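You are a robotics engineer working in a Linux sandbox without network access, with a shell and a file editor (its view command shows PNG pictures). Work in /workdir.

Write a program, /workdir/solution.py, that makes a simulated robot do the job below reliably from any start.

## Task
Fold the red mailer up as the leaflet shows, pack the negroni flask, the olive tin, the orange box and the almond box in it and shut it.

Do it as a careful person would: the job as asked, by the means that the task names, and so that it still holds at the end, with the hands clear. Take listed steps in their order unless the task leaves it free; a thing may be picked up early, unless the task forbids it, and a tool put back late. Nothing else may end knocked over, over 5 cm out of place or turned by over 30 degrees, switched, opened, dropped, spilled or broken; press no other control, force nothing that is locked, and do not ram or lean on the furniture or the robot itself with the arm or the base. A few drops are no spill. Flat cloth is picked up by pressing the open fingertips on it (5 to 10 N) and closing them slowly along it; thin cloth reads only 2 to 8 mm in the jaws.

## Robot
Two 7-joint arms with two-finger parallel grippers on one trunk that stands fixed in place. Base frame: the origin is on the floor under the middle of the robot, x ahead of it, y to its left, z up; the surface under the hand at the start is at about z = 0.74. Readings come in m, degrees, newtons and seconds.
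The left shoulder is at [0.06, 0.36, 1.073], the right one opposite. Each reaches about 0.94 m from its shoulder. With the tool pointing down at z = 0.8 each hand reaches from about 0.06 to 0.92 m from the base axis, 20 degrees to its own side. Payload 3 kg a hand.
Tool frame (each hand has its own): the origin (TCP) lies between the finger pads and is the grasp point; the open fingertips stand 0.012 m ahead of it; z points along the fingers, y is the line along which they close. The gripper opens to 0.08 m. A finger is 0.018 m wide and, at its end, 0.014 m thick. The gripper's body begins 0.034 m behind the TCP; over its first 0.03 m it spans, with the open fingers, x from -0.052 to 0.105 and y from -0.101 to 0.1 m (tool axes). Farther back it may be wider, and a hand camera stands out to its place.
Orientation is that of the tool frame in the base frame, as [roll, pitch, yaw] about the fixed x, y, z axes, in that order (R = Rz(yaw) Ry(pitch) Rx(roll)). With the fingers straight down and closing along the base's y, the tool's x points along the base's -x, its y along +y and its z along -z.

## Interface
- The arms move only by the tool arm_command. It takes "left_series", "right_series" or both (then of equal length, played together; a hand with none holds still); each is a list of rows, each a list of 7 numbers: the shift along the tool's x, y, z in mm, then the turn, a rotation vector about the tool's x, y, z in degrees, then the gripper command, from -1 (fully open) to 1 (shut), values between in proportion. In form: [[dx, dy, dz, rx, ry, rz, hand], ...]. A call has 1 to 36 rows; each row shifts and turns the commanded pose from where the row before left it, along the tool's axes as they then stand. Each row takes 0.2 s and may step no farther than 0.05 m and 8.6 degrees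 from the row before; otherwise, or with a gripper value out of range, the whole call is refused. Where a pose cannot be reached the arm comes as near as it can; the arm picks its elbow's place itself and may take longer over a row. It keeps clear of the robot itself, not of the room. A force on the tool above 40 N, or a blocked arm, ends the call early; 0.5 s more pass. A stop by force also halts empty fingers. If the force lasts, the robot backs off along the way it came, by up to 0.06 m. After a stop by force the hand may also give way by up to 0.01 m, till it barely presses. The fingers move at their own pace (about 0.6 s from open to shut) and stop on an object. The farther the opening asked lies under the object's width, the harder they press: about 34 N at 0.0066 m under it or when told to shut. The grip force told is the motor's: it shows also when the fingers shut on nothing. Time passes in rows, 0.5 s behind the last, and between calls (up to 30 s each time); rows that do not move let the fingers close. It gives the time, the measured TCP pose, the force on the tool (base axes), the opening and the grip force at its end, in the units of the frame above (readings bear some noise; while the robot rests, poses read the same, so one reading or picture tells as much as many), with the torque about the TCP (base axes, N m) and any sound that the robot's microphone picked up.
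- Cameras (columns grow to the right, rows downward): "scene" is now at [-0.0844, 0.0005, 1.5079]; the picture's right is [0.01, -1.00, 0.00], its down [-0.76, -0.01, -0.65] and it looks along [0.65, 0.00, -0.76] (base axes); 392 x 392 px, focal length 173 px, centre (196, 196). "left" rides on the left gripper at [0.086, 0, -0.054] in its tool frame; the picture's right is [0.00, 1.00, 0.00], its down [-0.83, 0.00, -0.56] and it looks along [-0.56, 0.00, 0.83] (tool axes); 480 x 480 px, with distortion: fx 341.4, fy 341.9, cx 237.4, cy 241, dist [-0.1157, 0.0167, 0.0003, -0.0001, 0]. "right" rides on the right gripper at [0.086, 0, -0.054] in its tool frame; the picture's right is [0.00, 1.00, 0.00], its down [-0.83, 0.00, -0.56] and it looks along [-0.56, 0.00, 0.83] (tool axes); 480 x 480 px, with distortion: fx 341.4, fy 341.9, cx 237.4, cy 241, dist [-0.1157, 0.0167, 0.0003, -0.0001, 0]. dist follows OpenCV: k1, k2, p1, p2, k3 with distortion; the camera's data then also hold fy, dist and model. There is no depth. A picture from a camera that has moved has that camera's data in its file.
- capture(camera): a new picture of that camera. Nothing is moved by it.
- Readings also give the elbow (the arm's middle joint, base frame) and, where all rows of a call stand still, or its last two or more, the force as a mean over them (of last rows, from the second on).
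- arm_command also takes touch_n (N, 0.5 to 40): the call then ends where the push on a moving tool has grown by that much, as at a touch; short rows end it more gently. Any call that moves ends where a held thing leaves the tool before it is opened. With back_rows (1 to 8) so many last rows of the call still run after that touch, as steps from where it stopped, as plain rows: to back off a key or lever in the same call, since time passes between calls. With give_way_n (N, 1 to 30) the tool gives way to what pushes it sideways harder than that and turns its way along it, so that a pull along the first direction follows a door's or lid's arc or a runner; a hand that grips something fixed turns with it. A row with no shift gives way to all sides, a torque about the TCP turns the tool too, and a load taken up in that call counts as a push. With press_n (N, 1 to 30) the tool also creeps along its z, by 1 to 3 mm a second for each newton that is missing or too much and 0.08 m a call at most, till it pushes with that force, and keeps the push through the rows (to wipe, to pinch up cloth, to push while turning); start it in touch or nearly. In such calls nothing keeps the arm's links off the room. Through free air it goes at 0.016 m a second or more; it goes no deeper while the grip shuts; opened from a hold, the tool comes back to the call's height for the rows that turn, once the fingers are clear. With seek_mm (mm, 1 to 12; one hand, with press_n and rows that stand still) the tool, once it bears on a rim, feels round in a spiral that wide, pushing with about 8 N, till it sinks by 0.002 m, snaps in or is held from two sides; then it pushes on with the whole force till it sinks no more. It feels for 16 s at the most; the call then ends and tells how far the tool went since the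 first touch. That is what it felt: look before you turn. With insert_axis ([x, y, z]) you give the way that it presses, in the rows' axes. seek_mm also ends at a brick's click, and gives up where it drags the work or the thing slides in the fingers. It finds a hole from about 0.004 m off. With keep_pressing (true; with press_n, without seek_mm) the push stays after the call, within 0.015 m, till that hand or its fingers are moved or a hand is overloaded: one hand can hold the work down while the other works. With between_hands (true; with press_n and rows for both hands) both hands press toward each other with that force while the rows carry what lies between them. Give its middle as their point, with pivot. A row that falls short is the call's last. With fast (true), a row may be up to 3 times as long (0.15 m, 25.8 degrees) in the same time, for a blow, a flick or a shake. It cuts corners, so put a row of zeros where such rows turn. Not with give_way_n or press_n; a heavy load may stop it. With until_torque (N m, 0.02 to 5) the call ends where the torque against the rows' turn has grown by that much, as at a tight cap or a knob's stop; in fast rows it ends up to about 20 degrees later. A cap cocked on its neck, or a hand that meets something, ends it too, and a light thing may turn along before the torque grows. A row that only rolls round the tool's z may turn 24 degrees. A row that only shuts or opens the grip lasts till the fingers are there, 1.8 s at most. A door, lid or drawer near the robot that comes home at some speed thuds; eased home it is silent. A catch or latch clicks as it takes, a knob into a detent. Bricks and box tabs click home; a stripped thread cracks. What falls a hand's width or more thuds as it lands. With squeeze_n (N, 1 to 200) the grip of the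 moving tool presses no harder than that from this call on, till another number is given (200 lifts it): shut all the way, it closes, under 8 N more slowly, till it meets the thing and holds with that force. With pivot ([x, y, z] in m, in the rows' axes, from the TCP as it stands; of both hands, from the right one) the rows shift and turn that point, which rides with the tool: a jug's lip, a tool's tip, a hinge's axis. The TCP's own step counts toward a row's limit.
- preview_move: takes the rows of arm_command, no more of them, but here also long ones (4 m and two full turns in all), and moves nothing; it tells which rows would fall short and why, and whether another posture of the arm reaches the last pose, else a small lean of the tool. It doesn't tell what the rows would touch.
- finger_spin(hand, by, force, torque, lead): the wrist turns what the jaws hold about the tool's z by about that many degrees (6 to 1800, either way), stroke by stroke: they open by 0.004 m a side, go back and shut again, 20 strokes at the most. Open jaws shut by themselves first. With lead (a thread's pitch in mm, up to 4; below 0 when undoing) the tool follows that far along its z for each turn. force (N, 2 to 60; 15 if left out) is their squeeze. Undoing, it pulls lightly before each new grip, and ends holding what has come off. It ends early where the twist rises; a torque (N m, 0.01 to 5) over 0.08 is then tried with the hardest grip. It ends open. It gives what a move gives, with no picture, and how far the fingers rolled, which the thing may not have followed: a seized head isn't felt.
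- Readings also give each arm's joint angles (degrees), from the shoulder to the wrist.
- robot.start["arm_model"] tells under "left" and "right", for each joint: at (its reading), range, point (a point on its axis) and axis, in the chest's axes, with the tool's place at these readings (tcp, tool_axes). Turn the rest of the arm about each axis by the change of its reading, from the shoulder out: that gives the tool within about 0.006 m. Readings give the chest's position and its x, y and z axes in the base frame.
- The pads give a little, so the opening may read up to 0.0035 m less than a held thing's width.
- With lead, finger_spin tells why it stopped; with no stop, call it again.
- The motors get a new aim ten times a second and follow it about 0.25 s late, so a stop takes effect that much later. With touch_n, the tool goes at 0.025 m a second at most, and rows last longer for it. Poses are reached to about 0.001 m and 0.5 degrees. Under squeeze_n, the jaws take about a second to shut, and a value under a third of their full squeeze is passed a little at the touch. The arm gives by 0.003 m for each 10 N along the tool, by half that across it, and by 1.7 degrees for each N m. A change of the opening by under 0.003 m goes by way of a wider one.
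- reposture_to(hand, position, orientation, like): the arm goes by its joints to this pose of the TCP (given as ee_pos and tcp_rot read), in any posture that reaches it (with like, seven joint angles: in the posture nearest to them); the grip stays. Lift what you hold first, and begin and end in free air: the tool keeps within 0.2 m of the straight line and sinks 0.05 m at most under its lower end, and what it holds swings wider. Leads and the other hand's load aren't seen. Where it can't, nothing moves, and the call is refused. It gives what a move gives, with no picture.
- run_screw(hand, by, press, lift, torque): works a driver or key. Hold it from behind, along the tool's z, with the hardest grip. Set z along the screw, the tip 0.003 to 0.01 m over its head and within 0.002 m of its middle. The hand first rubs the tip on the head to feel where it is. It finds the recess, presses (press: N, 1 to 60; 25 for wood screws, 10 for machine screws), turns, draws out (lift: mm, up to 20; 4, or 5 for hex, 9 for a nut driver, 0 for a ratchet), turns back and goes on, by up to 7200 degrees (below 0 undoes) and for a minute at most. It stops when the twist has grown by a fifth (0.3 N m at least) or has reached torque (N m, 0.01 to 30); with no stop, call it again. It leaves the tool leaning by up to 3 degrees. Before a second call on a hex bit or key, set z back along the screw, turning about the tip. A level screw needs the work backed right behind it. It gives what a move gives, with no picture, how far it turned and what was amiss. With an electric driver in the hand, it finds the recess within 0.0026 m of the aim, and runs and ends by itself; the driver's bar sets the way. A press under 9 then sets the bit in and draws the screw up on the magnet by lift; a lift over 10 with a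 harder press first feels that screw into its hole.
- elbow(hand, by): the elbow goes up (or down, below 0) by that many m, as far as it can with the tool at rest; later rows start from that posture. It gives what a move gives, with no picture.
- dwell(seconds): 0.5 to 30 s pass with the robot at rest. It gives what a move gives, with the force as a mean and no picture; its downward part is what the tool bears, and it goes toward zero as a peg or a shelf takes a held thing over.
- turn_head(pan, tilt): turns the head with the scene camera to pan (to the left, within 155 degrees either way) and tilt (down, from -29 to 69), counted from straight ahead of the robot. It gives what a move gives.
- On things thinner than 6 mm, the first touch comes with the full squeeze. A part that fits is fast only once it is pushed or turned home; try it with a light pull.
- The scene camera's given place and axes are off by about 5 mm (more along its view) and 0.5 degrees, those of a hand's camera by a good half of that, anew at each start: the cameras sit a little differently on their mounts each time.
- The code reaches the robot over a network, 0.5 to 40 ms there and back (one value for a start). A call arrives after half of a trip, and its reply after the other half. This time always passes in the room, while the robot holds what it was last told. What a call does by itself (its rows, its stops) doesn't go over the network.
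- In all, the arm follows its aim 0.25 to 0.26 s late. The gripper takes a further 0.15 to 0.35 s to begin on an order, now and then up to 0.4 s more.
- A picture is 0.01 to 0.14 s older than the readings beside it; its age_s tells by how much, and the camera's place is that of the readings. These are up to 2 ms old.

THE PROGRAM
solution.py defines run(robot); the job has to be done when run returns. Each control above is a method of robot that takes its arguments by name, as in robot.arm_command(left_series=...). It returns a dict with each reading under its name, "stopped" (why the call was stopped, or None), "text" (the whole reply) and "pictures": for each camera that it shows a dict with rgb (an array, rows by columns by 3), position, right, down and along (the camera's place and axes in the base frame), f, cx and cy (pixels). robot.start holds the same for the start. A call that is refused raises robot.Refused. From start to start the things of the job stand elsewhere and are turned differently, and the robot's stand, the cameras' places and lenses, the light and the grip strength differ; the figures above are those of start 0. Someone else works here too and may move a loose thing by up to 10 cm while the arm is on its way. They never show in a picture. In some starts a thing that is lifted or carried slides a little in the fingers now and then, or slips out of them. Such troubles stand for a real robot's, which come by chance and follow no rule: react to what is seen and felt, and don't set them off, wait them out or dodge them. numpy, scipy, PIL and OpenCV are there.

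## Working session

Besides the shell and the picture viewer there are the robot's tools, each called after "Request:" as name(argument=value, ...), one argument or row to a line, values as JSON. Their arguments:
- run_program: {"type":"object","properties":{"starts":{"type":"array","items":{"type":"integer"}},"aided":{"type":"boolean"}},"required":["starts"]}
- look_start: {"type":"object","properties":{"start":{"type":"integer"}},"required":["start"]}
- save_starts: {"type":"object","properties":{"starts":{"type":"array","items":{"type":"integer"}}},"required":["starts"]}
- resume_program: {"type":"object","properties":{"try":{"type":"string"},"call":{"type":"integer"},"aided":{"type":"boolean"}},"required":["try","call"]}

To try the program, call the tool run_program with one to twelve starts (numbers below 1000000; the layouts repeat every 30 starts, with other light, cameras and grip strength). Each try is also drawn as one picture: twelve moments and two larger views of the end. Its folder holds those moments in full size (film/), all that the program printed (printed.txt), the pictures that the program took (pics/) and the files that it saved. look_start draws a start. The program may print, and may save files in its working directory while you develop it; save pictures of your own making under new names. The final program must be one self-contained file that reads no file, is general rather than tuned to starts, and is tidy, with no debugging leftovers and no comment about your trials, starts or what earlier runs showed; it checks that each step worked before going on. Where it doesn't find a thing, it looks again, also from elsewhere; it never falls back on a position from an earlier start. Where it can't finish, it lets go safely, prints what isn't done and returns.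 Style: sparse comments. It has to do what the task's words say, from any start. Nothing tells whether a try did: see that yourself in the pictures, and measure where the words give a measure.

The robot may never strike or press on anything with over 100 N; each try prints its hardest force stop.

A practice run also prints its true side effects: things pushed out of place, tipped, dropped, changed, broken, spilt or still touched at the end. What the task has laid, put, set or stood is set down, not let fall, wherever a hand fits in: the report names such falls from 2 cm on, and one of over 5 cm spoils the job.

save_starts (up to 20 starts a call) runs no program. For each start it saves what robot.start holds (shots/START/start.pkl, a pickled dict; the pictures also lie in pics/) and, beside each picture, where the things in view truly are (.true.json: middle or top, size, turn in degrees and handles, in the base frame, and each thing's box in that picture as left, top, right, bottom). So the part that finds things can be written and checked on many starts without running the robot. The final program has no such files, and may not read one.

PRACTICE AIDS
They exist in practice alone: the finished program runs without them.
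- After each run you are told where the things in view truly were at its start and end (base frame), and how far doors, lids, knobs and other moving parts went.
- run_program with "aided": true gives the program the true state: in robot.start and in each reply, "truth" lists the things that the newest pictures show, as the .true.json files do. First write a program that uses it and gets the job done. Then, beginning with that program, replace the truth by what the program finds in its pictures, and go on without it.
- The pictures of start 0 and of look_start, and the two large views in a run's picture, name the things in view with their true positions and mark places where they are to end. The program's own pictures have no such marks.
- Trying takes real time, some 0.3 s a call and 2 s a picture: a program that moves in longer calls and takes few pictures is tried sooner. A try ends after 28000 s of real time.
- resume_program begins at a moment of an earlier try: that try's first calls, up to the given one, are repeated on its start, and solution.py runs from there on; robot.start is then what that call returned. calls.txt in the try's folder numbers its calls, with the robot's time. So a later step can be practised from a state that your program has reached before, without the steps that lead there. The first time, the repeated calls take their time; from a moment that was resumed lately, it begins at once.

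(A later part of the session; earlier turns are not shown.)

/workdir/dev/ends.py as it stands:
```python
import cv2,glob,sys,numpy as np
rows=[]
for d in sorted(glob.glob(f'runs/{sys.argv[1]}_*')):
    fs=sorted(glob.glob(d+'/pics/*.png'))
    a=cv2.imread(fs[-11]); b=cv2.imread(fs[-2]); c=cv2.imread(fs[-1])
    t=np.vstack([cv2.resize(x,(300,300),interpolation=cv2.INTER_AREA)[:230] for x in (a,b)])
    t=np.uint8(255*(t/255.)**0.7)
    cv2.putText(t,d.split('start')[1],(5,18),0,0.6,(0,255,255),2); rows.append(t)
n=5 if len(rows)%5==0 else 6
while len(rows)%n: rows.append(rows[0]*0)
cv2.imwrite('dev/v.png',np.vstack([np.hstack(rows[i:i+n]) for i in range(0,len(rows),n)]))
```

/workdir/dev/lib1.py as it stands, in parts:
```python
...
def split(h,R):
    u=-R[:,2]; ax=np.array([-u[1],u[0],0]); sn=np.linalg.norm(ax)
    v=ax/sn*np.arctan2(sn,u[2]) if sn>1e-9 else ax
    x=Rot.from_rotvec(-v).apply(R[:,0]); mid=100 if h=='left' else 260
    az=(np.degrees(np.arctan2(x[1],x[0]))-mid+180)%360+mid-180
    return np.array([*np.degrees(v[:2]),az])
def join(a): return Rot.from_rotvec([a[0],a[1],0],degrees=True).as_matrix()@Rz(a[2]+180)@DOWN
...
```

Request:
run_program(
  starts=[220,221,222,223,224,225,226,227,228,229],
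)

```text
start 220: the program ran to its end; ended at 667 s after 395 calls; force stops 0; side effects: none; picture: runs/106_start220/film.png
truly, at the start (base frame, m): red mailer middle [0.577, 0.024, 0.741], turned -122.0 degrees; negroni flask middle [0.716, 0.309, 0.749], turned -116.0 degrees; red mailer inside top [0.581, 0.022, 0.743], turned -122.0 degrees; olive tin middle [0.575, 0.299, 0.749], turned -113.0 degrees; orange box middle [0.739, -0.256, 0.749], turned -158.0 degrees; almond box middle [0.623, -0.301, 0.75], turned -175.0 degrees; red mailer left front ear middle [0.568, 0.173, 0.741], turned to -0.0 degrees (shut 90.0, open 0.0); red mailer front wall middle [0.503, 0.071, 0.741], turned to 0.0 degrees (shut 90.0, open 0.0); red mailer right inner wall middle [0.475, -0.14, 0.741], turned to 0.0 degrees (shut 90.0, open 0.0); red mailer left outer wall middle [0.646, 0.132, 0.741], turned to -0.0 degrees (shut 90.0, open 0.0); red mailer left wall top middle [0.663, 0.16, 0.741], turned to 0.0 degrees (shut 90.0, open 0.0); red mailer right wall top middle [0.492, -0.112, 0.741], turned to 0.0 degrees (shut 90.0, open 0.0); red mailer right back ear middle [0.587, -0.125, 0.741], turned to 0.0 degrees (shut 90.0, open 0.0); red mailer left inner wall middle [0.68, 0.188, 0.741], turned to 0.0 degrees (shut 90.0, open 0.0); red mailer right outer wall middle [0.509, -0.084, 0.741], turned to -0.0 degrees (shut 90.0, open 0.0); red mailer right lid wing middle [0.669, -0.162, 0.741], turned to 0.0 degrees (shut 90.0, open 0.0)
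truly, at the end (base frame, m): red mailer middle [0.593, -0.007, 0.741], turned -91.0 degrees; red mailer left wall top middle [0.595, 0.088, 0.801], turned to 80.9 degrees (shut 90.0, open 0.0); red mailer left lid wing middle [0.595, 0.079, 0.776], turned to 93.1 degrees (shut 90.0, open 0.0); red mailer left outer wall middle [0.595, 0.092, 0.771], turned to 89.6 degrees (shut 90.0, open 0.0); red mailer left inner wall middle [0.595, 0.085, 0.773], turned to 98.3 degrees (shut 90.0, open 0.0); red mailer right wall top middle [0.591, -0.102, 0.801], turned to 80.5 degrees (shut 90.0, open 0.0); red mailer right outer wall middle [0.591, -0.105, 0.771], turned to 89.6 degrees (shut 90.0, open 0.0); red mailer lid middle [0.594, -0.007, 0.798], turned to 91.8 degrees (shut 90.0, open 0.0); red mailer front wall middle [0.533, -0.006, 0.771], turned to 89.1 degrees (shut 90.0, open 0.0); red mailer right inner wall middle [0.591, -0.098, 0.773], turned to 98.7 degrees (shut 90.0, open 0.0); red mailer tuck flap middle [0.537, -0.006, 0.77], turned to 87.7 degrees (shut 90.0, open 0.0); red mailer back wall middle [0.652, -0.008, 0.771], turned to 90.5 degrees (shut 90.0, open 0.0)
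truly, parts that move: red mailer left front ear turns from 90 (shut) to 0 (open) degrees: -0 at the start, -61.1 to 147.7 on the way, 89.5 at the end; red mailer front wall turns from 90 (shut) to 0 (open) degrees: 0 at the start, 0 to 155.8 on the way, 89.1 at the end; red mailer right inner wall turns from 90 (shut) to 0 (open) degrees: 0 at the start, 0 to 108.3 on the way, 98.7 at the end; red mailer left outer wall turns from 90 (shut) to 0 (open) degrees: -0 at the start, -2.6 to 90.4 on the way, 89.6 at the end; red mailer left wall top turns from 90 (shut) to 0 (open) degrees: 0 at the start, 0 to 98.3 on the way, 80.9 at the end; red mailer right wall top turns from 90 (shut) to 0 (open) degrees: 0 at the start, 0 to 94.2 on the way, 80.5 at the end; red mailer right back ear turns from 90 (shut) to 0 (open) degrees: 0 at the start, -30.6 to 140.5 on the way, 89.5 at the end; red mailer left inner wall turns from 90 (shut) to 0 (open) degrees: 0 at the start, 0 to 109.2 on the way, 98.3 at the end
The mailer is folded, packed and shut.

start 221: the program ran to its end; ended at 672 s after 405 calls; force stops 0; side effects: none; picture: runs/106_start221/film.png
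truly, at the start (base frame, m): red mailer middle [0.482, -0.016, 0.741], turned -97.0 degrees; negroni flask middle [0.531, 0.361, 0.749], turned -60.0 degrees; red mailer inside top [0.486, -0.017, 0.743], turned -97.0 degrees; olive tin middle [0.663, 0.245, 0.749], turned -61.0 degrees; orange box middle [0.517, -0.364, 0.749], turned -146.0 degrees; almond box middle [0.693, -0.383, 0.75], turned -96.0 degrees; red mailer right wall top middle [0.463, -0.176, 0.741], turned to 0.0 degrees (shut 90.0, open 0.0); red mailer right back ear middle [0.554, -0.147, 0.741], turned to 0.0 degrees (shut 90.0, open 0.0); red mailer right inner wall middle [0.459, -0.208, 0.741], turned to 0.0 degrees (shut 90.0, open 0.0); red mailer right outer wall middle [0.467, -0.144, 0.741], turned to -0.0 degrees (shut 90.0, open 0.0); red mailer left inner wall middle [0.505, 0.175, 0.741], turned to 0.0 degrees (shut 90.0, open 0.0); red mailer left wall top middle [0.501, 0.143, 0.741], turned to 0.0 degrees (shut 90.0, open 0.0); red mailer left back ear middle [0.583, 0.093, 0.741], turned to 0.0 degrees (shut 90.0, open 0.0); red mailer right lid wing middle [0.645, -0.145, 0.741], turned to 0.0 degrees (shut 90.0, open 0.0); red mailer right front ear middle [0.381, -0.126, 0.741], turned to -0.0 degrees (shut 90.0, open 0.0); red mailer left outer wall middle [0.497, 0.111, 0.741], turned to -0.0 degrees (shut 90.0, open 0.0)
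truly, at the end (base frame, m): red mailer left wall top middle [0.582, 0.09, 0.801], turned to 83.4 degrees (shut 90.0, open 0.0); red mailer left front ear middle [0.548, 0.091, 0.771], turned to 89.5 degrees (shut 90.0, open 0.0); red mailer left lid wing middle [0.583, 0.08, 0.776], turned to 92.8 degrees (shut 90.0, open 0.0); red mailer left outer wall middle [0.582, 0.093, 0.771], turned to 89.6 degrees (shut 90.0, open 0.0); red mailer left inner wall middle [0.582, 0.086, 0.772], turned to 95.9 degrees (shut 90.0, open 0.0); red mailer right wall top middle [0.571, -0.1, 0.801], turned to 80.9 degrees (shut 90.0, open 0.0); red mailer right outer wall middle [0.571, -0.104, 0.771], turned to 89.6 degrees (shut 90.0, open 0.0); red mailer lid middle [0.579, -0.005, 0.798], turned to 92.5 degrees (shut 90.0, open 0.0); red mailer front wall middle [0.517, -0.002, 0.771], turned to 88.0 degrees (shut 90.0, open 0.0); red mailer right inner wall middle [0.572, -0.097, 0.773], turned to 98.3 degrees (shut 90.0, open 0.0); red mailer tuck flap middle [0.521, -0.002, 0.77], turned to 86.8 degrees (shut 90.0, open 0.0); red mailer back wall middle [0.636, -0.009, 0.771], turned to 89.8 degrees (shut 90.0, open 0.0); leaflet middle [0.886, -0.032, 0.873], turned -94.0 degrees
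truly, parts that move: red mailer right wall top turns from 90 (shut) to 0 (open) degrees: 0 at the start, 0 to 97.9 on the way, 80.9 at the end; red mailer right back ear turns from 90 (shut) to 0 (open) degrees: 0 at the start, -32.7 to 137.6 on the way, 89.5 at the end; red mailer right inner wall turns from 90 (shut) to 0 (open) degrees: 0 at the start, 0 to 109.9 on the way, 98.3 at the end; red mailer right outer wall turns from 90 (shut) to 0 (open) degrees: -0 at the start, -1.2 to 90.6 on the way, 89.6 at the end; red mailer left inner wall turns from 90 (shut) to 0 (open) degrees: 0 at the start, 0 to 105.2 on the way, 95.9 at the end; red mailer left wall top turns from 90 (shut) to 0 (open) degrees: 0 at the start, -0.2 to 98 on the way, 83.4 at the end; red mailer left back ear turns from 90 (shut) to 0 (open) degrees: 0 at the start, -32.7 to 149.2 on the way, 89.5 at the end; red mailer right lid wing turns from 90 (shut) to 0 (open) degrees: 0 at the start, 0 to 172 on the way, 93.2 at the end
The mailer is folded, packed and shut.

start 222: the program ran to its end; ended at 743 s after 467 calls; force stops 0; side effects: none; picture: runs/106_start222/film.png
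truly, at the start (base frame, m): red mailer middle [0.505, 0.055, 0.741], turned -107.0 degrees; negroni flask middle [0.6, 0.336, 0.749], turned 157.0 degrees; red mailer inside top [0.509, 0.053, 0.743], turned -107.0 degrees; olive tin middle [0.757, 0.274, 0.749], turned -150.0 degrees; orange box middle [0.639, -0.25, 0.749], turned 51.0 degrees; almond box middle [0.459, -0.272, 0.75], turned -121.0 degrees; red mailer left inner wall middle [0.562, 0.239, 0.741], turned to 0.0 degrees (shut 90.0, open 0.0); red mailer left wall top middle [0.552, 0.208, 0.741], turned to 0.0 degrees (shut 90.0, open 0.0); red mailer left outer wall middle [0.543, 0.177, 0.741], turned to -0.0 degrees (shut 90.0, open 0.0); red mailer left back ear middle [0.624, 0.145, 0.741], turned to 0.0 degrees (shut 90.0, open 0.0); red mailer left front ear middle [0.457, 0.196, 0.741], turned to -0.0 degrees (shut 90.0, open 0.0); red mailer right back ear middle [0.553, -0.087, 0.741], turned to 0.0 degrees (shut 90.0, open 0.0); red mailer right lid wing middle [0.642, -0.101, 0.741], turned to 0.0 degrees (shut 90.0, open 0.0); red mailer right inner wall middle [0.449, -0.13, 0.741], turned to 0.0 degrees (shut 90.0, open 0.0); red mailer right wall top middle [0.458, -0.099, 0.741], turned to 0.0 degrees (shut 90.0, open 0.0); red mailer left lid wing middle [0.706, 0.107, 0.741], turned to 0.0 degrees (shut 90.0, open 0.0)
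truly, at the end (base frame, m): red mailer left wall top middle [0.598, 0.087, 0.801], turned to 81.8 degrees (shut 90.0, open 0.0); red mailer left lid wing middle [0.598, 0.077, 0.776], turned to 93.1 degrees (shut 90.0, open 0.0); red mailer left outer wall middle [0.598, 0.09, 0.771], turned to 89.6 degrees (shut 90.0, open 0.0); red mailer left inner wall middle [0.598, 0.083, 0.772], turned to 97.5 degrees (shut 90.0, open 0.0); red mailer right wall top middle [0.591, -0.103, 0.801], turned to 81.2 degrees (shut 90.0, open 0.0); red mailer right outer wall middle [0.59, -0.107, 0.771], turned to 89.6 degrees (shut 90.0, open 0.0); red mailer lid middle [0.595, -0.008, 0.798], turned to 91.6 degrees (shut 90.0, open 0.0); red mailer right inner wall middle [0.591, -0.1, 0.773], turned to 98.0 degrees (shut 90.0, open 0.0); red mailer front wall middle [0.535, -0.006, 0.771], turned to 88.7 degrees (shut 90.0, open 0.0); red mailer tuck flap middle [0.538, -0.006, 0.77], turned to 87.9 degrees (shut 90.0, open 0.0); red mailer back wall middle [0.653, -0.011, 0.771], turned to 90.7 degrees (shut 90.0, open 0.0)
truly, parts that move: red mailer left inner wall turns from 90 (shut) to 0 (open) degrees: 0 at the start, 0 to 104.2 on the way, 97.5 at the end; red mailer left wall top turns from 90 (shut) to 0 (open) degrees: 0 at the start, 0 to 98.4 on the way, 81.8 at the end; red mailer left outer wall turns from 90 (shut) to 0 (open) degrees: -0 at the start, -2.1 to 90.4 on the way, 89.6 at the end; red mailer left back ear turns from 90 (shut) to 0 (open) degrees: 0 at the start, -31.8 to 151.1 on the way, 89.5 at the end; red mailer left front ear turns from 90 (shut) to 0 (open) degrees: -0 at the start, -61.7 to 150 on the way, 89.5 at the end; red mailer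 right back ear turns from 90 (shut) to 0 (open) degrees: 0 at the start, -31.8 to 142.8 on the way, 89.5 at the end; red mailer right lid wing turns from 90 (shut) to 0 (open) degrees: 0 at the start, 0 to 172 on the way, 92.7 at the end; red mailer right inner wall turns from 90 (shut) to 0 (open) degrees: 0 at the start, 0 to 109.7 on the way, 98 at the end
The mailer is folded, packed and shut.

start 223: the program ran to its end; ended at 667 s after 393 calls; force stops 0; side effects: none; picture: runs/106_start223/film.png
truly, at the start (base frame, m): red mailer middle [0.539, 0.025, 0.741], turned -110.0 degrees; negroni flask middle [0.726, 0.251, 0.749], turned -168.0 degrees; red mailer inside top [0.543, 0.024, 0.743], turned -110.0 degrees; olive tin middle [0.629, 0.337, 0.749], turned 82.0 degrees; orange box middle [0.618, -0.362, 0.749], turned -161.0 degrees; almond box middle [0.48, -0.393, 0.75], turned 56.0 degrees; red mailer left wall top middle [0.594, 0.176, 0.741], turned to 0.0 degrees (shut 90.0, open 0.0); red mailer left inner wall middle [0.605, 0.207, 0.741], turned to 0.0 degrees (shut 90.0, open 0.0); red mailer left outer wall middle [0.583, 0.145, 0.741], turned to -0.0 degrees (shut 90.0, open 0.0); red mailer left front ear middle [0.498, 0.169, 0.741], turned to -0.0 degrees (shut 90.0, open 0.0); red mailer left back ear middle [0.662, 0.109, 0.741], turned to 0.0 degrees (shut 90.0, open 0.0); red mailer front wall middle [0.456, 0.055, 0.741], turned to 0.0 degrees (shut 90.0, open 0.0); red mailer right lid wing middle [0.667, -0.138, 0.741], turned to 0.0 degrees (shut 90.0, open 0.0); red mailer back wall middle [0.622, -0.005, 0.741], turned to -0.0 degrees (shut 90.0, open 0.0); red mailer right back ear middle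 [0.579, -0.118, 0.741], turned to 0.0 degrees (shut 90.0, open 0.0); red mailer left lid wing middle [0.742, 0.067, 0.741], turned to 0.0 degrees (shut 90.0, open 0.0)
truly, at the end (base frame, m): red mailer middle [0.598, -0.011, 0.741], turned -92.0 degrees; red mailer left wall top middle [0.601, 0.084, 0.801], turned to 81.3 degrees (shut 90.0, open 0.0); red mailer left lid wing middle [0.601, 0.075, 0.776], turned to 93.0 degrees (shut 90.0, open 0.0); red mailer left outer wall middle [0.601, 0.088, 0.771], turned to 89.6 degrees (shut 90.0, open 0.0); red mailer left inner wall middle [0.601, 0.081, 0.773], turned to 98.0 degrees (shut 90.0, open 0.0); red mailer right wall top middle [0.595, -0.106, 0.801], turned to 80.4 degrees (shut 90.0, open 0.0); red mailer lid middle [0.599, -0.011, 0.798], turned to 91.4 degrees (shut 90.0, open 0.0); red mailer right outer wall middle [0.595, -0.109, 0.771], turned to 89.6 degrees (shut 90.0, open 0.0); red mailer front wall middle [0.539, -0.009, 0.771], turned to 89.0 degrees (shut 90.0, open 0.0); red mailer tuck flap middle [0.542, -0.009, 0.77], turned to 88.1 degrees (shut 90.0, open 0.0); red mailer back wall middle [0.657, -0.012, 0.771], turned to 90.9 degrees (shut 90.0, open 0.0); leaflet middle [0.944, -0.085, 0.873], turned -86.0 degrees
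truly, parts that move: red mailer left wall top turns from 90 (shut) to 0 (open) degrees: 0 at the start, 0 to 98.2 on the way, 81.3 at the end; red mailer left inner wall turns from 90 (shut) to 0 (open) degrees: 0 at the start, 0 to 104.1 on the way, 98 at the end; red mailer left outer wall turns from 90 (shut) to 0 (open) degrees: -0 at the start, -1.5 to 90.4 on the way, 89.6 at the end; red mailer left front ear turns from 90 (shut) to 0 (open) degrees: -0 at the start, -62.4 to 146 on the way, 89.5 at the end; red mailer left back ear turns from 90 (shut) to 0 (open) degrees: 0 at the start, -29.8 to 151.3 on the way, 89.5 at the end; red mailer front wall turns from 90 (shut) to 0 (open) degrees: 0 at the start, 0 to 156.2 on the way, 89 at the end; red mailer right lid wing turns from 90 (shut) to 0 (open) degrees: 0 at the start, 0 to 172 on the way, 92.5 at the end; red mailer back wall turns from 90 (shut) to 0 (open) degrees: -0 at the start, -0.2 to 149.6 on the way, 90.9 at the end
The mailer is folded, packed and shut.

start 224: the program ran to its end; ended at 699 s after 425 calls; force stops 0; side effects: none; picture: runs/106_start224/film.png
truly, at the start (base frame, m): red mailer middle [0.511, -0.052, 0.741], turned -86.0 degrees; negroni flask middle [0.588, 0.373, 0.749], turned 129.0 degrees; red mailer inside top [0.515, -0.052, 0.743], turned -86.0 degrees; olive tin middle [0.765, 0.184, 0.749], turned 129.0 degrees; orange box middle [0.582, -0.336, 0.749], turned 66.0 degrees; almond box middle [0.712, -0.239, 0.75], turned -107.0 degrees; red mailer right wall top middle [0.522, -0.212, 0.741], turned to 0.0 degrees (shut 90.0, open 0.0); red mailer right inner wall middle [0.524, -0.245, 0.741], turned to 0.0 degrees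 (shut 90.0, open 0.0); red mailer right outer wall middle [0.52, -0.179, 0.741], turned to -0.0 degrees (shut 90.0, open 0.0); red mailer right front ear middle [0.432, -0.179, 0.741], turned to -0.0 degrees (shut 90.0, open 0.0); red mailer left back ear middle [0.59, 0.075, 0.741], turned to 0.0 degrees (shut 90.0, open 0.0); red mailer left inner wall middle [0.498, 0.141, 0.741], turned to 0.0 degrees (shut 90.0, open 0.0); red mailer left wall top middle [0.5, 0.109, 0.741], turned to 0.0 degrees (shut 90.0, open 0.0); red mailer left lid wing middle [0.68, 0.069, 0.741], turned to 0.0 degrees (shut 90.0, open 0.0); red mailer left outer wall middle [0.502, 0.076, 0.741], turned to -0.0 degrees (shut 90.0, open 0.0); red mailer right back ear middle [0.606, -0.167, 0.741], turned to 0.0 degrees (shut 90.0, open 0.0)
truly, at the end (base frame, m): red mailer left wall top middle [0.597, 0.086, 0.801], turned to 81.3 degrees (shut 90.0, open 0.0); red mailer left lid wing middle [0.598, 0.077, 0.776], turned to 92.8 degrees (shut 90.0, open 0.0); red mailer left outer wall middle [0.598, 0.09, 0.771], turned to 89.6 degrees (shut 90.0, open 0.0); red mailer left inner wall middle [0.597, 0.083, 0.773], turned to 97.9 degrees (shut 90.0, open 0.0); red mailer right wall top middle [0.59, -0.104, 0.801], turned to 81.1 degrees (shut 90.0, open 0.0); red mailer right outer wall middle [0.589, -0.107, 0.771], turned to 89.6 degrees (shut 90.0, open 0.0); red mailer lid middle [0.594, -0.009, 0.798], turned to 91.6 degrees (shut 90.0, open 0.0); red mailer front wall middle [0.534, -0.006, 0.771], turned to 88.6 degrees (shut 90.0, open 0.0); red mailer right inner wall middle [0.59, -0.1, 0.773], turned to 98.1 degrees (shut 90.0, open 0.0); red mailer tuck flap middle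 [0.537, -0.006, 0.77], turned to 87.9 degrees (shut 90.0, open 0.0); red mailer right lid wing middle [0.591, -0.095, 0.776], turned to 93.1 degrees (shut 90.0, open 0.0); red mailer back wall middle [0.652, -0.011, 0.771], turned to 90.7 degrees (shut 90.0, open 0.0)
truly, parts that move: red mailer right wall top turns from 90 (shut) to 0 (open) degrees: 0 at the start, 0 to 98.1 on the way, 81.1 at the end; red mailer right inner wall turns from 90 (shut) to 0 (open) degrees: 0 at the start, 0 to 109.3 on the way, 98.1 at the end; red mailer right outer wall turns from 90 (shut) to 0 (open) degrees: -0 at the start, -0.5 to 90.4 on the way, 89.6 at the end; red mailer right front ear turns from 90 (shut) to 0 (open) degrees: -0 at the start, -60.3 to 146.9 on the way, 89.5 at the end; red mailer left back ear turns from 90 (shut) to 0 (open) degrees: 0 at the start, -29.7 to 149.8 on the way, 89.5 at the end; red mailer left inner wall turns from 90 (shut) to 0 (open) degrees: 0 at the start, 0 to 104.3 on the way, 97.9 at the end; red mailer left wall top turns from 90 (shut) to 0 (open) degrees: 0 at the start, 0 to 98.1 on the way, 81.3 at the end; red mailer left lid wing turns from 90 (shut) to 0 (open) degrees: 0 at the start, -0.6 to 172 on the way, 92.8 at the end
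The mailer is folded, packed and shut.

start 225: the program ran to its end; ended at 956 s after 597 calls; force stops 0; side effects: none; picture: runs/106_start225/film.png
truly, at the start (base frame, m): red mailer middle [0.494, -0.079, 0.741], turned -89.0 degrees; negroni flask middle [0.483, 0.219, 0.749], turned 116.0 degrees; red mailer inside top [0.498, -0.079, 0.743], turned -89.0 degrees; olive tin middle [0.688, 0.105, 0.749], turned -56.0 degrees; orange box middle [0.537, -0.531, 0.749], turned -124.0 degrees; almond box middle [0.507, -0.377, 0.75], turned 47.0 degrees; red mailer left lid wing middle [0.669, 0.033, 0.741], turned to 0.0 degrees (shut 90.0, open 0.0); red mailer left back ear middle [0.579, 0.044, 0.741], turned to 0.0 degrees (shut 90.0, open 0.0); red mailer left inner wall middle [0.491, 0.114, 0.741], turned to 0.0 degrees (shut 90.0, open 0.0); red mailer right inner wall middle [0.498, -0.272, 0.741], turned to 0.0 degrees (shut 90.0, open 0.0); red mailer left wall top middle [0.491, 0.082, 0.741], turned to 0.0 degrees (shut 90.0, open 0.0); red mailer right wall top middle [0.497, -0.24, 0.741], turned to 0.0 degrees (shut 90.0, open 0.0); red mailer left outer wall middle [0.492, 0.049, 0.741], turned to -0.0 degrees (shut 90.0, open 0.0); red mailer right outer wall middle [0.496, -0.207, 0.741], turned to -0.0 degrees (shut 90.0, open 0.0); red mailer right back ear middle [0.583, -0.198, 0.741], turned to 0.0 degrees (shut 90.0, open 0.0); red mailer right front ear middle [0.409, -0.201, 0.741], turned to -0.0 degrees (shut 90.0, open 0.0)
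truly, at the end (base frame, m): red mailer middle [0.572, -0.004, 0.741], turned -91.0 degrees; red mailer left wall top middle [0.574, 0.091, 0.801], turned to 81.9 degrees (shut 90.0, open 0.0); red mailer left front ear middle [0.54, 0.092, 0.77], turned to 89.5 degrees (shut 90.0, open 0.0); red mailer left outer wall middle [0.574, 0.095, 0.771], turned to 89.6 degrees (shut 90.0, open 0.0); red mailer left inner wall middle [0.574, 0.088, 0.772], turned to 97.4 degrees (shut 90.0, open 0.0); red mailer left lid wing middle [0.58, 0.082, 0.776], turned to 93.0 degrees (shut 90.0, open 0.0); red mailer right wall top middle [0.571, -0.099, 0.801], turned to 81.2 degrees (shut 90.0, open 0.0); red mailer right outer wall middle [0.57, -0.102, 0.771], turned to 89.6 degrees (shut 90.0, open 0.0); red mailer lid middle [0.579, -0.004, 0.798], turned to 96.8 degrees (shut 90.0, open 0.0); red mailer front wall middle [0.512, -0.003, 0.771], turned to 88.2 degrees (shut 90.0, open 0.0); red mailer right back ear middle [0.606, -0.1, 0.772], turned to 89.5 degrees (shut 90.0, open 0.0); red mailer tuck flap middle [0.519, -0.003, 0.77], turned to 82.0 degrees (shut 90.0, open 0.0); red mailer right inner wall middle [0.571, -0.095, 0.773], turned to 98.1 degrees (shut 90.0, open 0.0); red mailer right lid wing middle [0.577, -0.09, 0.776], turned to 92.5 degrees (shut 90.0, open 0.0); red mailer back wall middle [0.634, -0.005, 0.771], turned to 85.4 degrees (shut 90.0, open 0.0); leaflet middle [0.891, -0.064, 0.873], turned -88.0 degrees
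truly, parts that move: red mailer left lid wing turns from 90 (shut) to 0 (open) degrees: 0 at the start, -2.1 to 172 on the way, 93 at the end; red mailer left back ear turns from 90 (shut) to 0 (open) degrees: 0 at the start, -29.6 to 148.8 on the way, 89.5 at the end; red mailer left inner wall turns from 90 (shut) to 0 (open) degrees: 0 at the start, 0 to 108.1 on the way, 97.4 at the end; red mailer right inner wall turns from 90 (shut) to 0 (open) degrees: 0 at the start, 0 to 109.4 on the way, 98.1 at the end; red mailer left wall top turns from 90 (shut) to 0 (open) degrees: 0 at the start, -0.1 to 98.1 on the way, 81.9 at the end; red mailer right wall top turns from 90 (shut) to 0 (open) degrees: 0 at the start, 0 to 95.6 on the way, 81.2 at the end; red mailer left outer wall turns from 90 (shut) to 0 (open) degrees: -0 at the start, -1.6 to 90.4 on the way, 89.6 at the end; red mailer right outer wall turns from 90 (shut) to 0 (open) degrees: -0 at the start, -0.6 to 90.5 on the way, 89.6 at the end
Trouble: can't get hold of the orange box
Trouble: the lid won't go down
The mailer is folded, packed and shut.

start 226: the program ran to its end; ended at 646 s after 378 calls; force stops 0; side effects: none; picture: runs/106_start226/film.png
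truly, at the start (base frame, m): red mailer middle [0.484, -0.067, 0.741], turned -89.0 degrees; negroni flask middle [0.538, 0.268, 0.749], turned 165.0 degrees; red mailer inside top [0.488, -0.067, 0.743], turned -89.0 degrees; olive tin middle [0.625, 0.176, 0.749], turned -91.0 degrees; orange box middle [0.506, -0.338, 0.749], turned -160.0 degrees; almond box middle [0.475, -0.489, 0.75], turned -18.0 degrees; red mailer right inner wall middle [0.486, -0.26, 0.741], turned to 0.0 degrees (shut 90.0, open 0.0); red mailer right wall top middle [0.486, -0.227, 0.741], turned to 0.0 degrees (shut 90.0, open 0.0); red mailer left lid wing middle [0.66, 0.044, 0.741], turned to 0.0 degrees (shut 90.0, open 0.0); red mailer right outer wall middle [0.486, -0.195, 0.741], turned to -0.0 degrees (shut 90.0, open 0.0); red mailer left back ear middle [0.57, 0.055, 0.741], turned to 0.0 degrees (shut 90.0, open 0.0); red mailer right back ear middle [0.573, -0.187, 0.741], turned to 0.0 degrees (shut 90.0, open 0.0); red mailer right front ear middle [0.398, -0.188, 0.741], turned to -0.0 degrees (shut 90.0, open 0.0); red mailer lid middle [0.66, -0.065, 0.741], turned to -0.0 degrees (shut 90.0, open 0.0); red mailer tuck flap middle [0.743, -0.064, 0.741], turned to -0.0 degrees (shut 90.0, open 0.0); red mailer left inner wall middle [0.483, 0.127, 0.741], turned to 0.0 degrees (shut 90.0, open 0.0)
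truly, at the end (base frame, m): red mailer middle [0.575, -0.008, 0.741], turned -91.0 degrees; red mailer left wall top middle [0.577, 0.087, 0.801], turned to 81.4 degrees (shut 90.0, open 0.0); red mailer left lid wing middle [0.578, 0.077, 0.776], turned to 93.0 degrees (shut 90.0, open 0.0); red mailer left outer wall middle [0.577, 0.09, 0.771], turned to 89.6 degrees (shut 90.0, open 0.0); red mailer left inner wall middle [0.577, 0.083, 0.773], turned to 97.8 degrees (shut 90.0, open 0.0); red mailer right wall top middle [0.573, -0.104, 0.801], turned to 81.6 degrees (shut 90.0, open 0.0); red mailer right outer wall middle [0.573, -0.107, 0.771], turned to 89.6 degrees (shut 90.0, open 0.0); red mailer lid middle [0.576, -0.008, 0.798], turned to 91.6 degrees (shut 90.0, open 0.0); red mailer right inner wall middle [0.573, -0.1, 0.772], turned to 97.6 degrees (shut 90.0, open 0.0); red mailer front wall middle [0.516, -0.007, 0.771], turned to 88.9 degrees (shut 90.0, open 0.0); red mailer tuck flap middle [0.519, -0.007, 0.77], turned to 87.9 degrees (shut 90.0, open 0.0); red mailer back wall middle [0.634, -0.01, 0.771], turned to 90.7 degrees (shut 90.0, open 0.0); leaflet middle [0.902, -0.105, 0.873], turned -93.0 degrees
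truly, parts that move: red mailer right inner wall turns from 90 (shut) to 0 (open) degrees: 0 at the start, 0 to 102.7 on the way, 97.6 at the end; red mailer right wall top turns from 90 (shut) to 0 (open) degrees: 0 at the start, 0 to 98.4 on the way, 81.6 at the end; red mailer left lid wing turns from 90 (shut) to 0 (open) degrees: 0 at the start, -5.3 to 172 on the way, 93 at the end; red mailer right outer wall turns from 90 (shut) to 0 (open) degrees: -0 at the start, -0.6 to 90.4 on the way, 89.6 at the end; red mailer left back ear turns from 90 (shut) to 0 (open) degrees: 0 at the start, -33.6 to 146.6 on the way, 89.5 at the end; red mailer right back ear turns from 90 (shut) to 0 (open) degrees: 0 at the start, -33.6 to 141.8 on the way, 89.5 at the end; red mailer right front ear turns from 90 (shut) to 0 (open) degrees: -0 at the start, -53.2 to 149.5 on the way, 89.5 at the end; red mailer lid turns from 90 (shut) to 0 (open) degrees: -0 at the start, -3.7 to 91.6 on the way, 91.6 at the end
The mailer is folded, packed and shut.

start 227: the program ran to its end; ended at 682 s after 407 calls; force stops 0; side effects: none; picture: runs/106_start227/film.png
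truly, at the start (base frame, m): red mailer middle [0.614, -0.158, 0.741], turned -89.0 degrees; negroni flask middle [0.583, 0.148, 0.749], turned 19.0 degrees; red mailer inside top [0.618, -0.158, 0.743], turned -89.0 degrees; olive tin middle [0.763, 0.081, 0.749], turned 68.0 degrees; orange box middle [0.796, -0.448, 0.749], turned -156.0 degrees; almond box middle [0.692, -0.44, 0.75], turned 15.0 degrees; red mailer left inner wall middle [0.61, 0.035, 0.741], turned to 0.0 degrees (shut 90.0, open 0.0); red mailer right inner wall middle [0.618, -0.351, 0.741], turned to 0.0 degrees (shut 90.0, open 0.0); red mailer right wall top middle [0.618, -0.319, 0.741], turned to 0.0 degrees (shut 90.0, open 0.0); red mailer right front ear middle [0.53, -0.281, 0.741], turned to -0.0 degrees (shut 90.0, open 0.0); red mailer left wall top middle [0.611, 0.003, 0.741], turned to 0.0 degrees (shut 90.0, open 0.0); red mailer right outer wall middle [0.617, -0.286, 0.741], turned to -0.0 degrees (shut 90.0, open 0.0); red mailer left front ear middle [0.525, -0.039, 0.741], turned to -0.0 degrees (shut 90.0, open 0.0); red mailer left outer wall middle [0.612, -0.03, 0.741], turned to -0.0 degrees (shut 90.0, open 0.0); red mailer right back ear middle [0.704, -0.277, 0.741], turned to 0.0 degrees (shut 90.0, open 0.0); red mailer left back ear middle [0.699, -0.035, 0.741], turned to 0.0 degrees (shut 90.0, open 0.0)
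truly, at the end (base frame, m): red mailer middle [0.596, -0.007, 0.741], turned -90.0 degrees; red mailer left wall top middle [0.597, 0.088, 0.801], turned to 81.9 degrees (shut 90.0, open 0.0); red mailer left lid wing middle [0.597, 0.078, 0.776], turned to 93.0 degrees (shut 90.0, open 0.0); red mailer left outer wall middle [0.597, 0.091, 0.771], turned to 89.6 degrees (shut 90.0, open 0.0); red mailer left inner wall middle [0.597, 0.084, 0.772], turned to 97.3 degrees (shut 90.0, open 0.0); red mailer right wall top middle [0.596, -0.103, 0.801], turned to 81.7 degrees (shut 90.0, open 0.0); red mailer right outer wall middle [0.596, -0.106, 0.771], turned to 89.6 degrees (shut 90.0, open 0.0); red mailer lid middle [0.597, -0.007, 0.798], turned to 91.3 degrees (shut 90.0, open 0.0); red mailer front wall middle [0.537, -0.007, 0.771], turned to 89.0 degrees (shut 90.0, open 0.0); red mailer right inner wall middle [0.596, -0.099, 0.772], turned to 97.5 degrees (shut 90.0, open 0.0); red mailer tuck flap middle [0.54, -0.007, 0.77], turned to 88.3 degrees (shut 90.0, open 0.0); red mailer back wall middle [0.655, -0.008, 0.771], turned to 91.0 degrees (shut 90.0, open 0.0)
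truly, parts that move: red mailer left inner wall turns from 90 (shut) to 0 (open) degrees: 0 at the start, 0 to 110.4 on the way, 97.3 at the end; red mailer right inner wall turns from 90 (shut) to 0 (open) degrees: 0 at the start, 0 to 110.2 on the way, 97.5 at the end; red mailer right wall top turns from 90 (shut) to 0 (open) degrees: 0 at the start, 0 to 90.1 on the way, 81.7 at the end; red mailer right front ear turns from 90 (shut) to 0 (open) degrees: -0 at the start, -52.9 to 150.5 on the way, 89.5 at the end; red mailer left wall top turns from 90 (shut) to 0 (open) degrees: 0 at the start, -0.2 to 98.1 on the way, 81.9 at the end; red mailer right outer wall turns from 90 (shut) to 0 (open) degrees: -0 at the start, -0.6 to 90.6 on the way, 89.6 at the end; red mailer left front ear turns from 90 (shut) to 0 (open) degrees: -0 at the start, -52.9 to 149.1 on the way, 89.5 at the end; red mailer left outer wall turns from 90 (shut) to 0 (open) degrees: -0 at the start, -1.5 to 90.4 on the way, 89.6 at the end
The mailer is folded, packed and shut.

start 228: the program ran to its end; ended at 666 s after 393 calls; force stops 0; side effects: none; picture: runs/106_start228/film.png
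truly, at the start (base frame, m): red mailer middle [0.525, -0.014, 0.741], turned -118.0 degrees; negroni flask middle [0.436, 0.285, 0.749], turned -116.0 degrees; red mailer inside top [0.529, -0.016, 0.743], turned -118.0 degrees; olive tin middle [0.523, 0.274, 0.749], turned -105.0 degrees; orange box middle [0.414, -0.34, 0.749], turned -151.0 degrees; almond box middle [0.652, -0.284, 0.75], turned -75.0 degrees; red mailer left inner wall middle [0.617, 0.156, 0.741], turned to 0.0 degrees (shut 90.0, open 0.0); red mailer left wall top middle [0.601, 0.128, 0.741], turned to 0.0 degrees (shut 90.0, open 0.0); red mailer left outer wall middle [0.586, 0.099, 0.741], turned to -0.0 degrees (shut 90.0, open 0.0); red mailer left front ear middle [0.506, 0.134, 0.741], turned to -0.0 degrees (shut 90.0, open 0.0); red mailer left back ear middle [0.659, 0.051, 0.741], turned to 0.0 degrees (shut 90.0, open 0.0); red mailer right lid wing middle [0.629, -0.193, 0.741], turned to 0.0 degrees (shut 90.0, open 0.0); red mailer right back ear middle [0.544, -0.162, 0.741], turned to 0.0 degrees (shut 90.0, open 0.0); red mailer left lid wing middle [0.732, -0.002, 0.741], turned to 0.0 degrees (shut 90.0, open 0.0); red mailer front wall middle [0.447, 0.028, 0.741], turned to 0.0 degrees (shut 90.0, open 0.0); red mailer back wall middle [0.603, -0.056, 0.741], turned to -0.0 degrees (shut 90.0, open 0.0)
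truly, at the end (base frame, m): red mailer middle [0.579, -0.012, 0.741], turned -91.0 degrees; red mailer left wall top middle [0.58, 0.084, 0.801], turned to 81.1 degrees (shut 90.0, open 0.0); red mailer left lid wing middle [0.581, 0.074, 0.776], turned to 93.3 degrees (shut 90.0, open 0.0); red mailer left outer wall middle [0.581, 0.087, 0.771], turned to 89.6 degrees (shut 90.0, open 0.0); red mailer left inner wall middle [0.58, 0.08, 0.773], turned to 98.2 degrees (shut 90.0, open 0.0); red mailer right wall top middle [0.577, -0.107, 0.801], turned to 80.7 degrees (shut 90.0, open 0.0); red mailer right outer wall middle [0.577, -0.11, 0.771], turned to 89.6 degrees (shut 90.0, open 0.0); red mailer lid middle [0.579, -0.012, 0.798], turned to 91.3 degrees (shut 90.0, open 0.0); red mailer front wall middle [0.519, -0.01, 0.771], turned to 89.1 degrees (shut 90.0, open 0.0); red mailer right inner wall middle [0.577, -0.103, 0.773], turned to 98.6 degrees (shut 90.0, open 0.0); red mailer tuck flap middle [0.522, -0.01, 0.77], turned to 88.2 degrees (shut 90.0, open 0.0); red mailer back wall middle [0.637, -0.013, 0.771], turned to 91.0 degrees (shut 90.0, open 0.0); leaflet middle [0.895, 0.032, 0.873], turned -86.0 degrees
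truly, parts that move: red mailer left inner wall turns from 90 (shut) to 0 (open) degrees: 0 at the start, 0 to 108.8 on the way, 98.2 at the end; red mailer left wall top turns from 90 (shut) to 0 (open) degrees: 0 at the start, -0.1 to 98.1 on the way, 81.1 at the end; red mailer left outer wall turns from 90 (shut) to 0 (open) degrees: -0 at the start, -2.2 to 90.4 on the way, 89.6 at the end; red mailer left front ear turns from 90 (shut) to 0 (open) degrees: -0 at the start, -60.2 to 150.9 on the way, 89.5 at the end; red mailer left back ear turns from 90 (shut) to 0 (open) degrees: 0 at the start, -31.6 to 148.5 on the way, 89.5 at the end; red mailer right lid wing turns from 90 (shut) to 0 (open) degrees: 0 at the start, 0 to 172 on the way, 92.7 at the end; red mailer right back ear turns from 90 (shut) to 0 (open) degrees: 0 at the start, -31.6 to 140.7 on the way, 89.5 at the end; red mailer left lid wing turns from 90 (shut) to 0 (open) degrees: 0 at the start, -0.9 to 172 on the way, 93.3 at the end
The mailer is folded, packed and shut.

start 229: the program ran to its end; ended at 640 s after 385 calls; force stops 0; side effects: none; picture: runs/106_start229/film.png
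truly, at the start (base frame, m): red mailer middle [0.624, -0.098, 0.741], turned 138.0 degrees; negroni flask middle [0.548, 0.144, 0.749], turned 168.0 degrees; red mailer inside top [0.621, -0.101, 0.743], turned 138.0 degrees; olive tin middle [0.628, 0.234, 0.749], turned -155.0 degrees; orange box middle [0.727, -0.369, 0.749], turned -159.0 degrees; almond box middle [0.581, -0.451, 0.75], turned 57.0 degrees; red mailer right inner wall middle [0.48, 0.032, 0.741], turned to 0.0 degrees (shut 90.0, open 0.0); red mailer right wall top middle [0.504, 0.01, 0.741], turned to 0.0 degrees (shut 90.0, open 0.0); red mailer right front ear middle [0.592, 0.048, 0.741], turned to -0.0 degrees (shut 90.0, open 0.0); red mailer right outer wall middle [0.529, -0.012, 0.741], turned to -0.0 degrees (shut 90.0, open 0.0); red mailer right back ear middle [0.476, -0.081, 0.741], turned to 0.0 degrees (shut 90.0, open 0.0); red mailer tuck flap middle [0.451, -0.29, 0.741], turned to -0.0 degrees (shut 90.0, open 0.0); red mailer front wall middle [0.683, -0.032, 0.741], turned to 0.0 degrees (shut 90.0, open 0.0); red mailer left lid wing middle [0.586, -0.302, 0.741], turned to 0.0 degrees (shut 90.0, open 0.0); red mailer lid middle [0.506, -0.228, 0.741], turned to -0.0 degrees (shut 90.0, open 0.0); red mailer back wall middle [0.564, -0.163, 0.741], turned to -0.0 degrees (shut 90.0, open 0.0)
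truly, at the end (base frame, m): red mailer middle [0.597, -0.011, 0.741], turned -92.0 degrees; red mailer left wall top middle [0.6, 0.084, 0.801], turned to 81.8 degrees (shut 90.0, open 0.0); red mailer left lid wing middle [0.601, 0.074, 0.776], turned to 92.7 degrees (shut 90.0, open 0.0); red mailer left outer wall middle [0.601, 0.087, 0.771], turned to 89.6 degrees (shut 90.0, open 0.0); red mailer left inner wall middle [0.6, 0.08, 0.772], turned to 97.4 degrees (shut 90.0, open 0.0); red mailer right wall top middle [0.593, -0.107, 0.801], turned to 81.4 degrees (shut 90.0, open 0.0); red mailer right outer wall middle [0.593, -0.11, 0.771], turned to 89.6 degrees (shut 90.0, open 0.0); red mailer lid middle [0.598, -0.012, 0.798], turned to 92.0 degrees (shut 90.0, open 0.0); red mailer front wall middle [0.537, -0.009, 0.771], turned to 89.0 degrees (shut 90.0, open 0.0); red mailer right inner wall middle [0.593, -0.103, 0.773], turned to 97.8 degrees (shut 90.0, open 0.0); red mailer tuck flap middle [0.541, -0.009, 0.77], turned to 87.5 degrees (shut 90.0, open 0.0); red mailer back wall middle [0.655, -0.014, 0.771], turned to 90.3 degrees (shut 90.0, open 0.0); leaflet middle [0.958, -0.147, 0.873], turned -91.0 degrees
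truly, parts that move: red mailer right inner wall turns from 90 (shut) to 0 (open) degrees: 0 at the start, 0 to 106.9 on the way, 97.8 at the end; red mailer right wall top turns from 90 (shut) to 0 (open) degrees: 0 at the start, 0 to 97.4 on the way, 81.4 at the end; red mailer right front ear turns from 90 (shut) to 0 (open) degrees: -0 at the start, -60 to 148.6 on the way, 89.5 at the end; red mailer right outer wall turns from 90 (shut) to 0 (open) degrees: -0 at the start, -0.3 to 90.5 on the way, 89.6 at the end; red mailer right back ear turns from 90 (shut) to 0 (open) degrees: 0 at the start, -31.6 to 142.1 on the way, 89.5 at the end; red mailer tuck flap turns from 90 (shut) to 0 (open) degrees: -0 at the start, -0 to 117.1 on the way, 87.5 at the end; red mailer front wall turns from 90 (shut) to 0 (open) degrees: 0 at the start, 0 to 155.8 on the way, 89 at the end; red mailer left lid wing turns from 90 (shut) to 0 (open) degrees: 0 at the start, -0.2 to 172 on the way, 92.7 at the end
The mailer is folded, packed and shut.
```

```bash
cd /workdir; python3 dev/ends.py 106; python3 - <<'E'
import glob,cv2,numpy as np
im=cv2.imread('dev/v.png'); cv2.imwrite('dev/v2.png',cv2.resize(im,None,fx=0.75,fy=0.75,interpolation=cv2.INTER_AREA))
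fs=sorted(glob.glob('/workdir/runs/106_start225/pics/*.png')); print(' '.join(f.split('/')[-1][:-4].replace('_left','L').replace('_right','R') for f in fs))
E
```

```text
000L 000R 000_scene 002L 003R 005L 006R 009L 010R 013R 026R 029L 042L 045L 056L 058L 059R 063L 075L 078L 079R 081L 082R 085L 086R 095L 096R 105L 106R 115L 116R 136L 137R 180L 181R 193R 207R 209R 239L 240R 248L 261L 264L 292L 293R 299L 309L 312L 313R 315L 316R 329L 340L 350L 364L 368R 379R 382L 383R 385L 386R 398R 400L 401R 411R 413L 414R 426R 428L 429R 439R 441L 442R 450L 451R 453L 454R 467R 478R 488R 494R 507R 511L 525L 529R 542R 545L 546R 556L 557R 573L 574R 590L 591R 620L 621R 623L 624R 652L 653R
```

View /workdir/dev/v2.png

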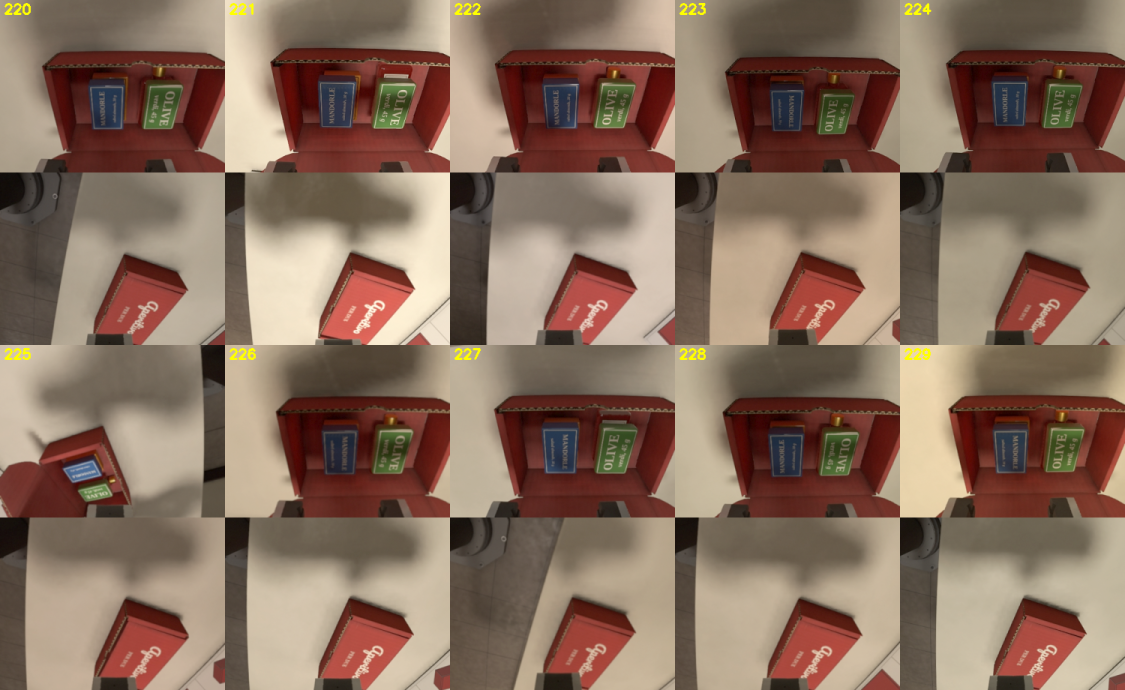

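```bash
cd /workdir; python3 - <<'E'
import glob,cv2,numpy as np
names='013R 026R 082R 313R 368R 379R 383R 398R 401R 411R 426R 439R 454R 467R 478R 488R 494R 507R 591R 620L 621R 623L 652L 653R'.split()
ims=[]
for n in names:
    im=cv2.imread(f"runs/106_start225/pics/{n[:3]}_{'left' if n[3]=='L' else 'right'}.png"); im=cv2.resize(im,(250,250),interpolation=cv2.INTER_AREA); im=np.uint8(255*(im/255.)**0.75)
    cv2.putText(im,n,(5,18),0,0.6,(0,255,255),2); ims.append(im)
cv2.imwrite('dev/v.png',np.vstack([np.hstack(ims[i:i+6]) for i in range(0,24,6)]))
E
```

```text
(no output)
```

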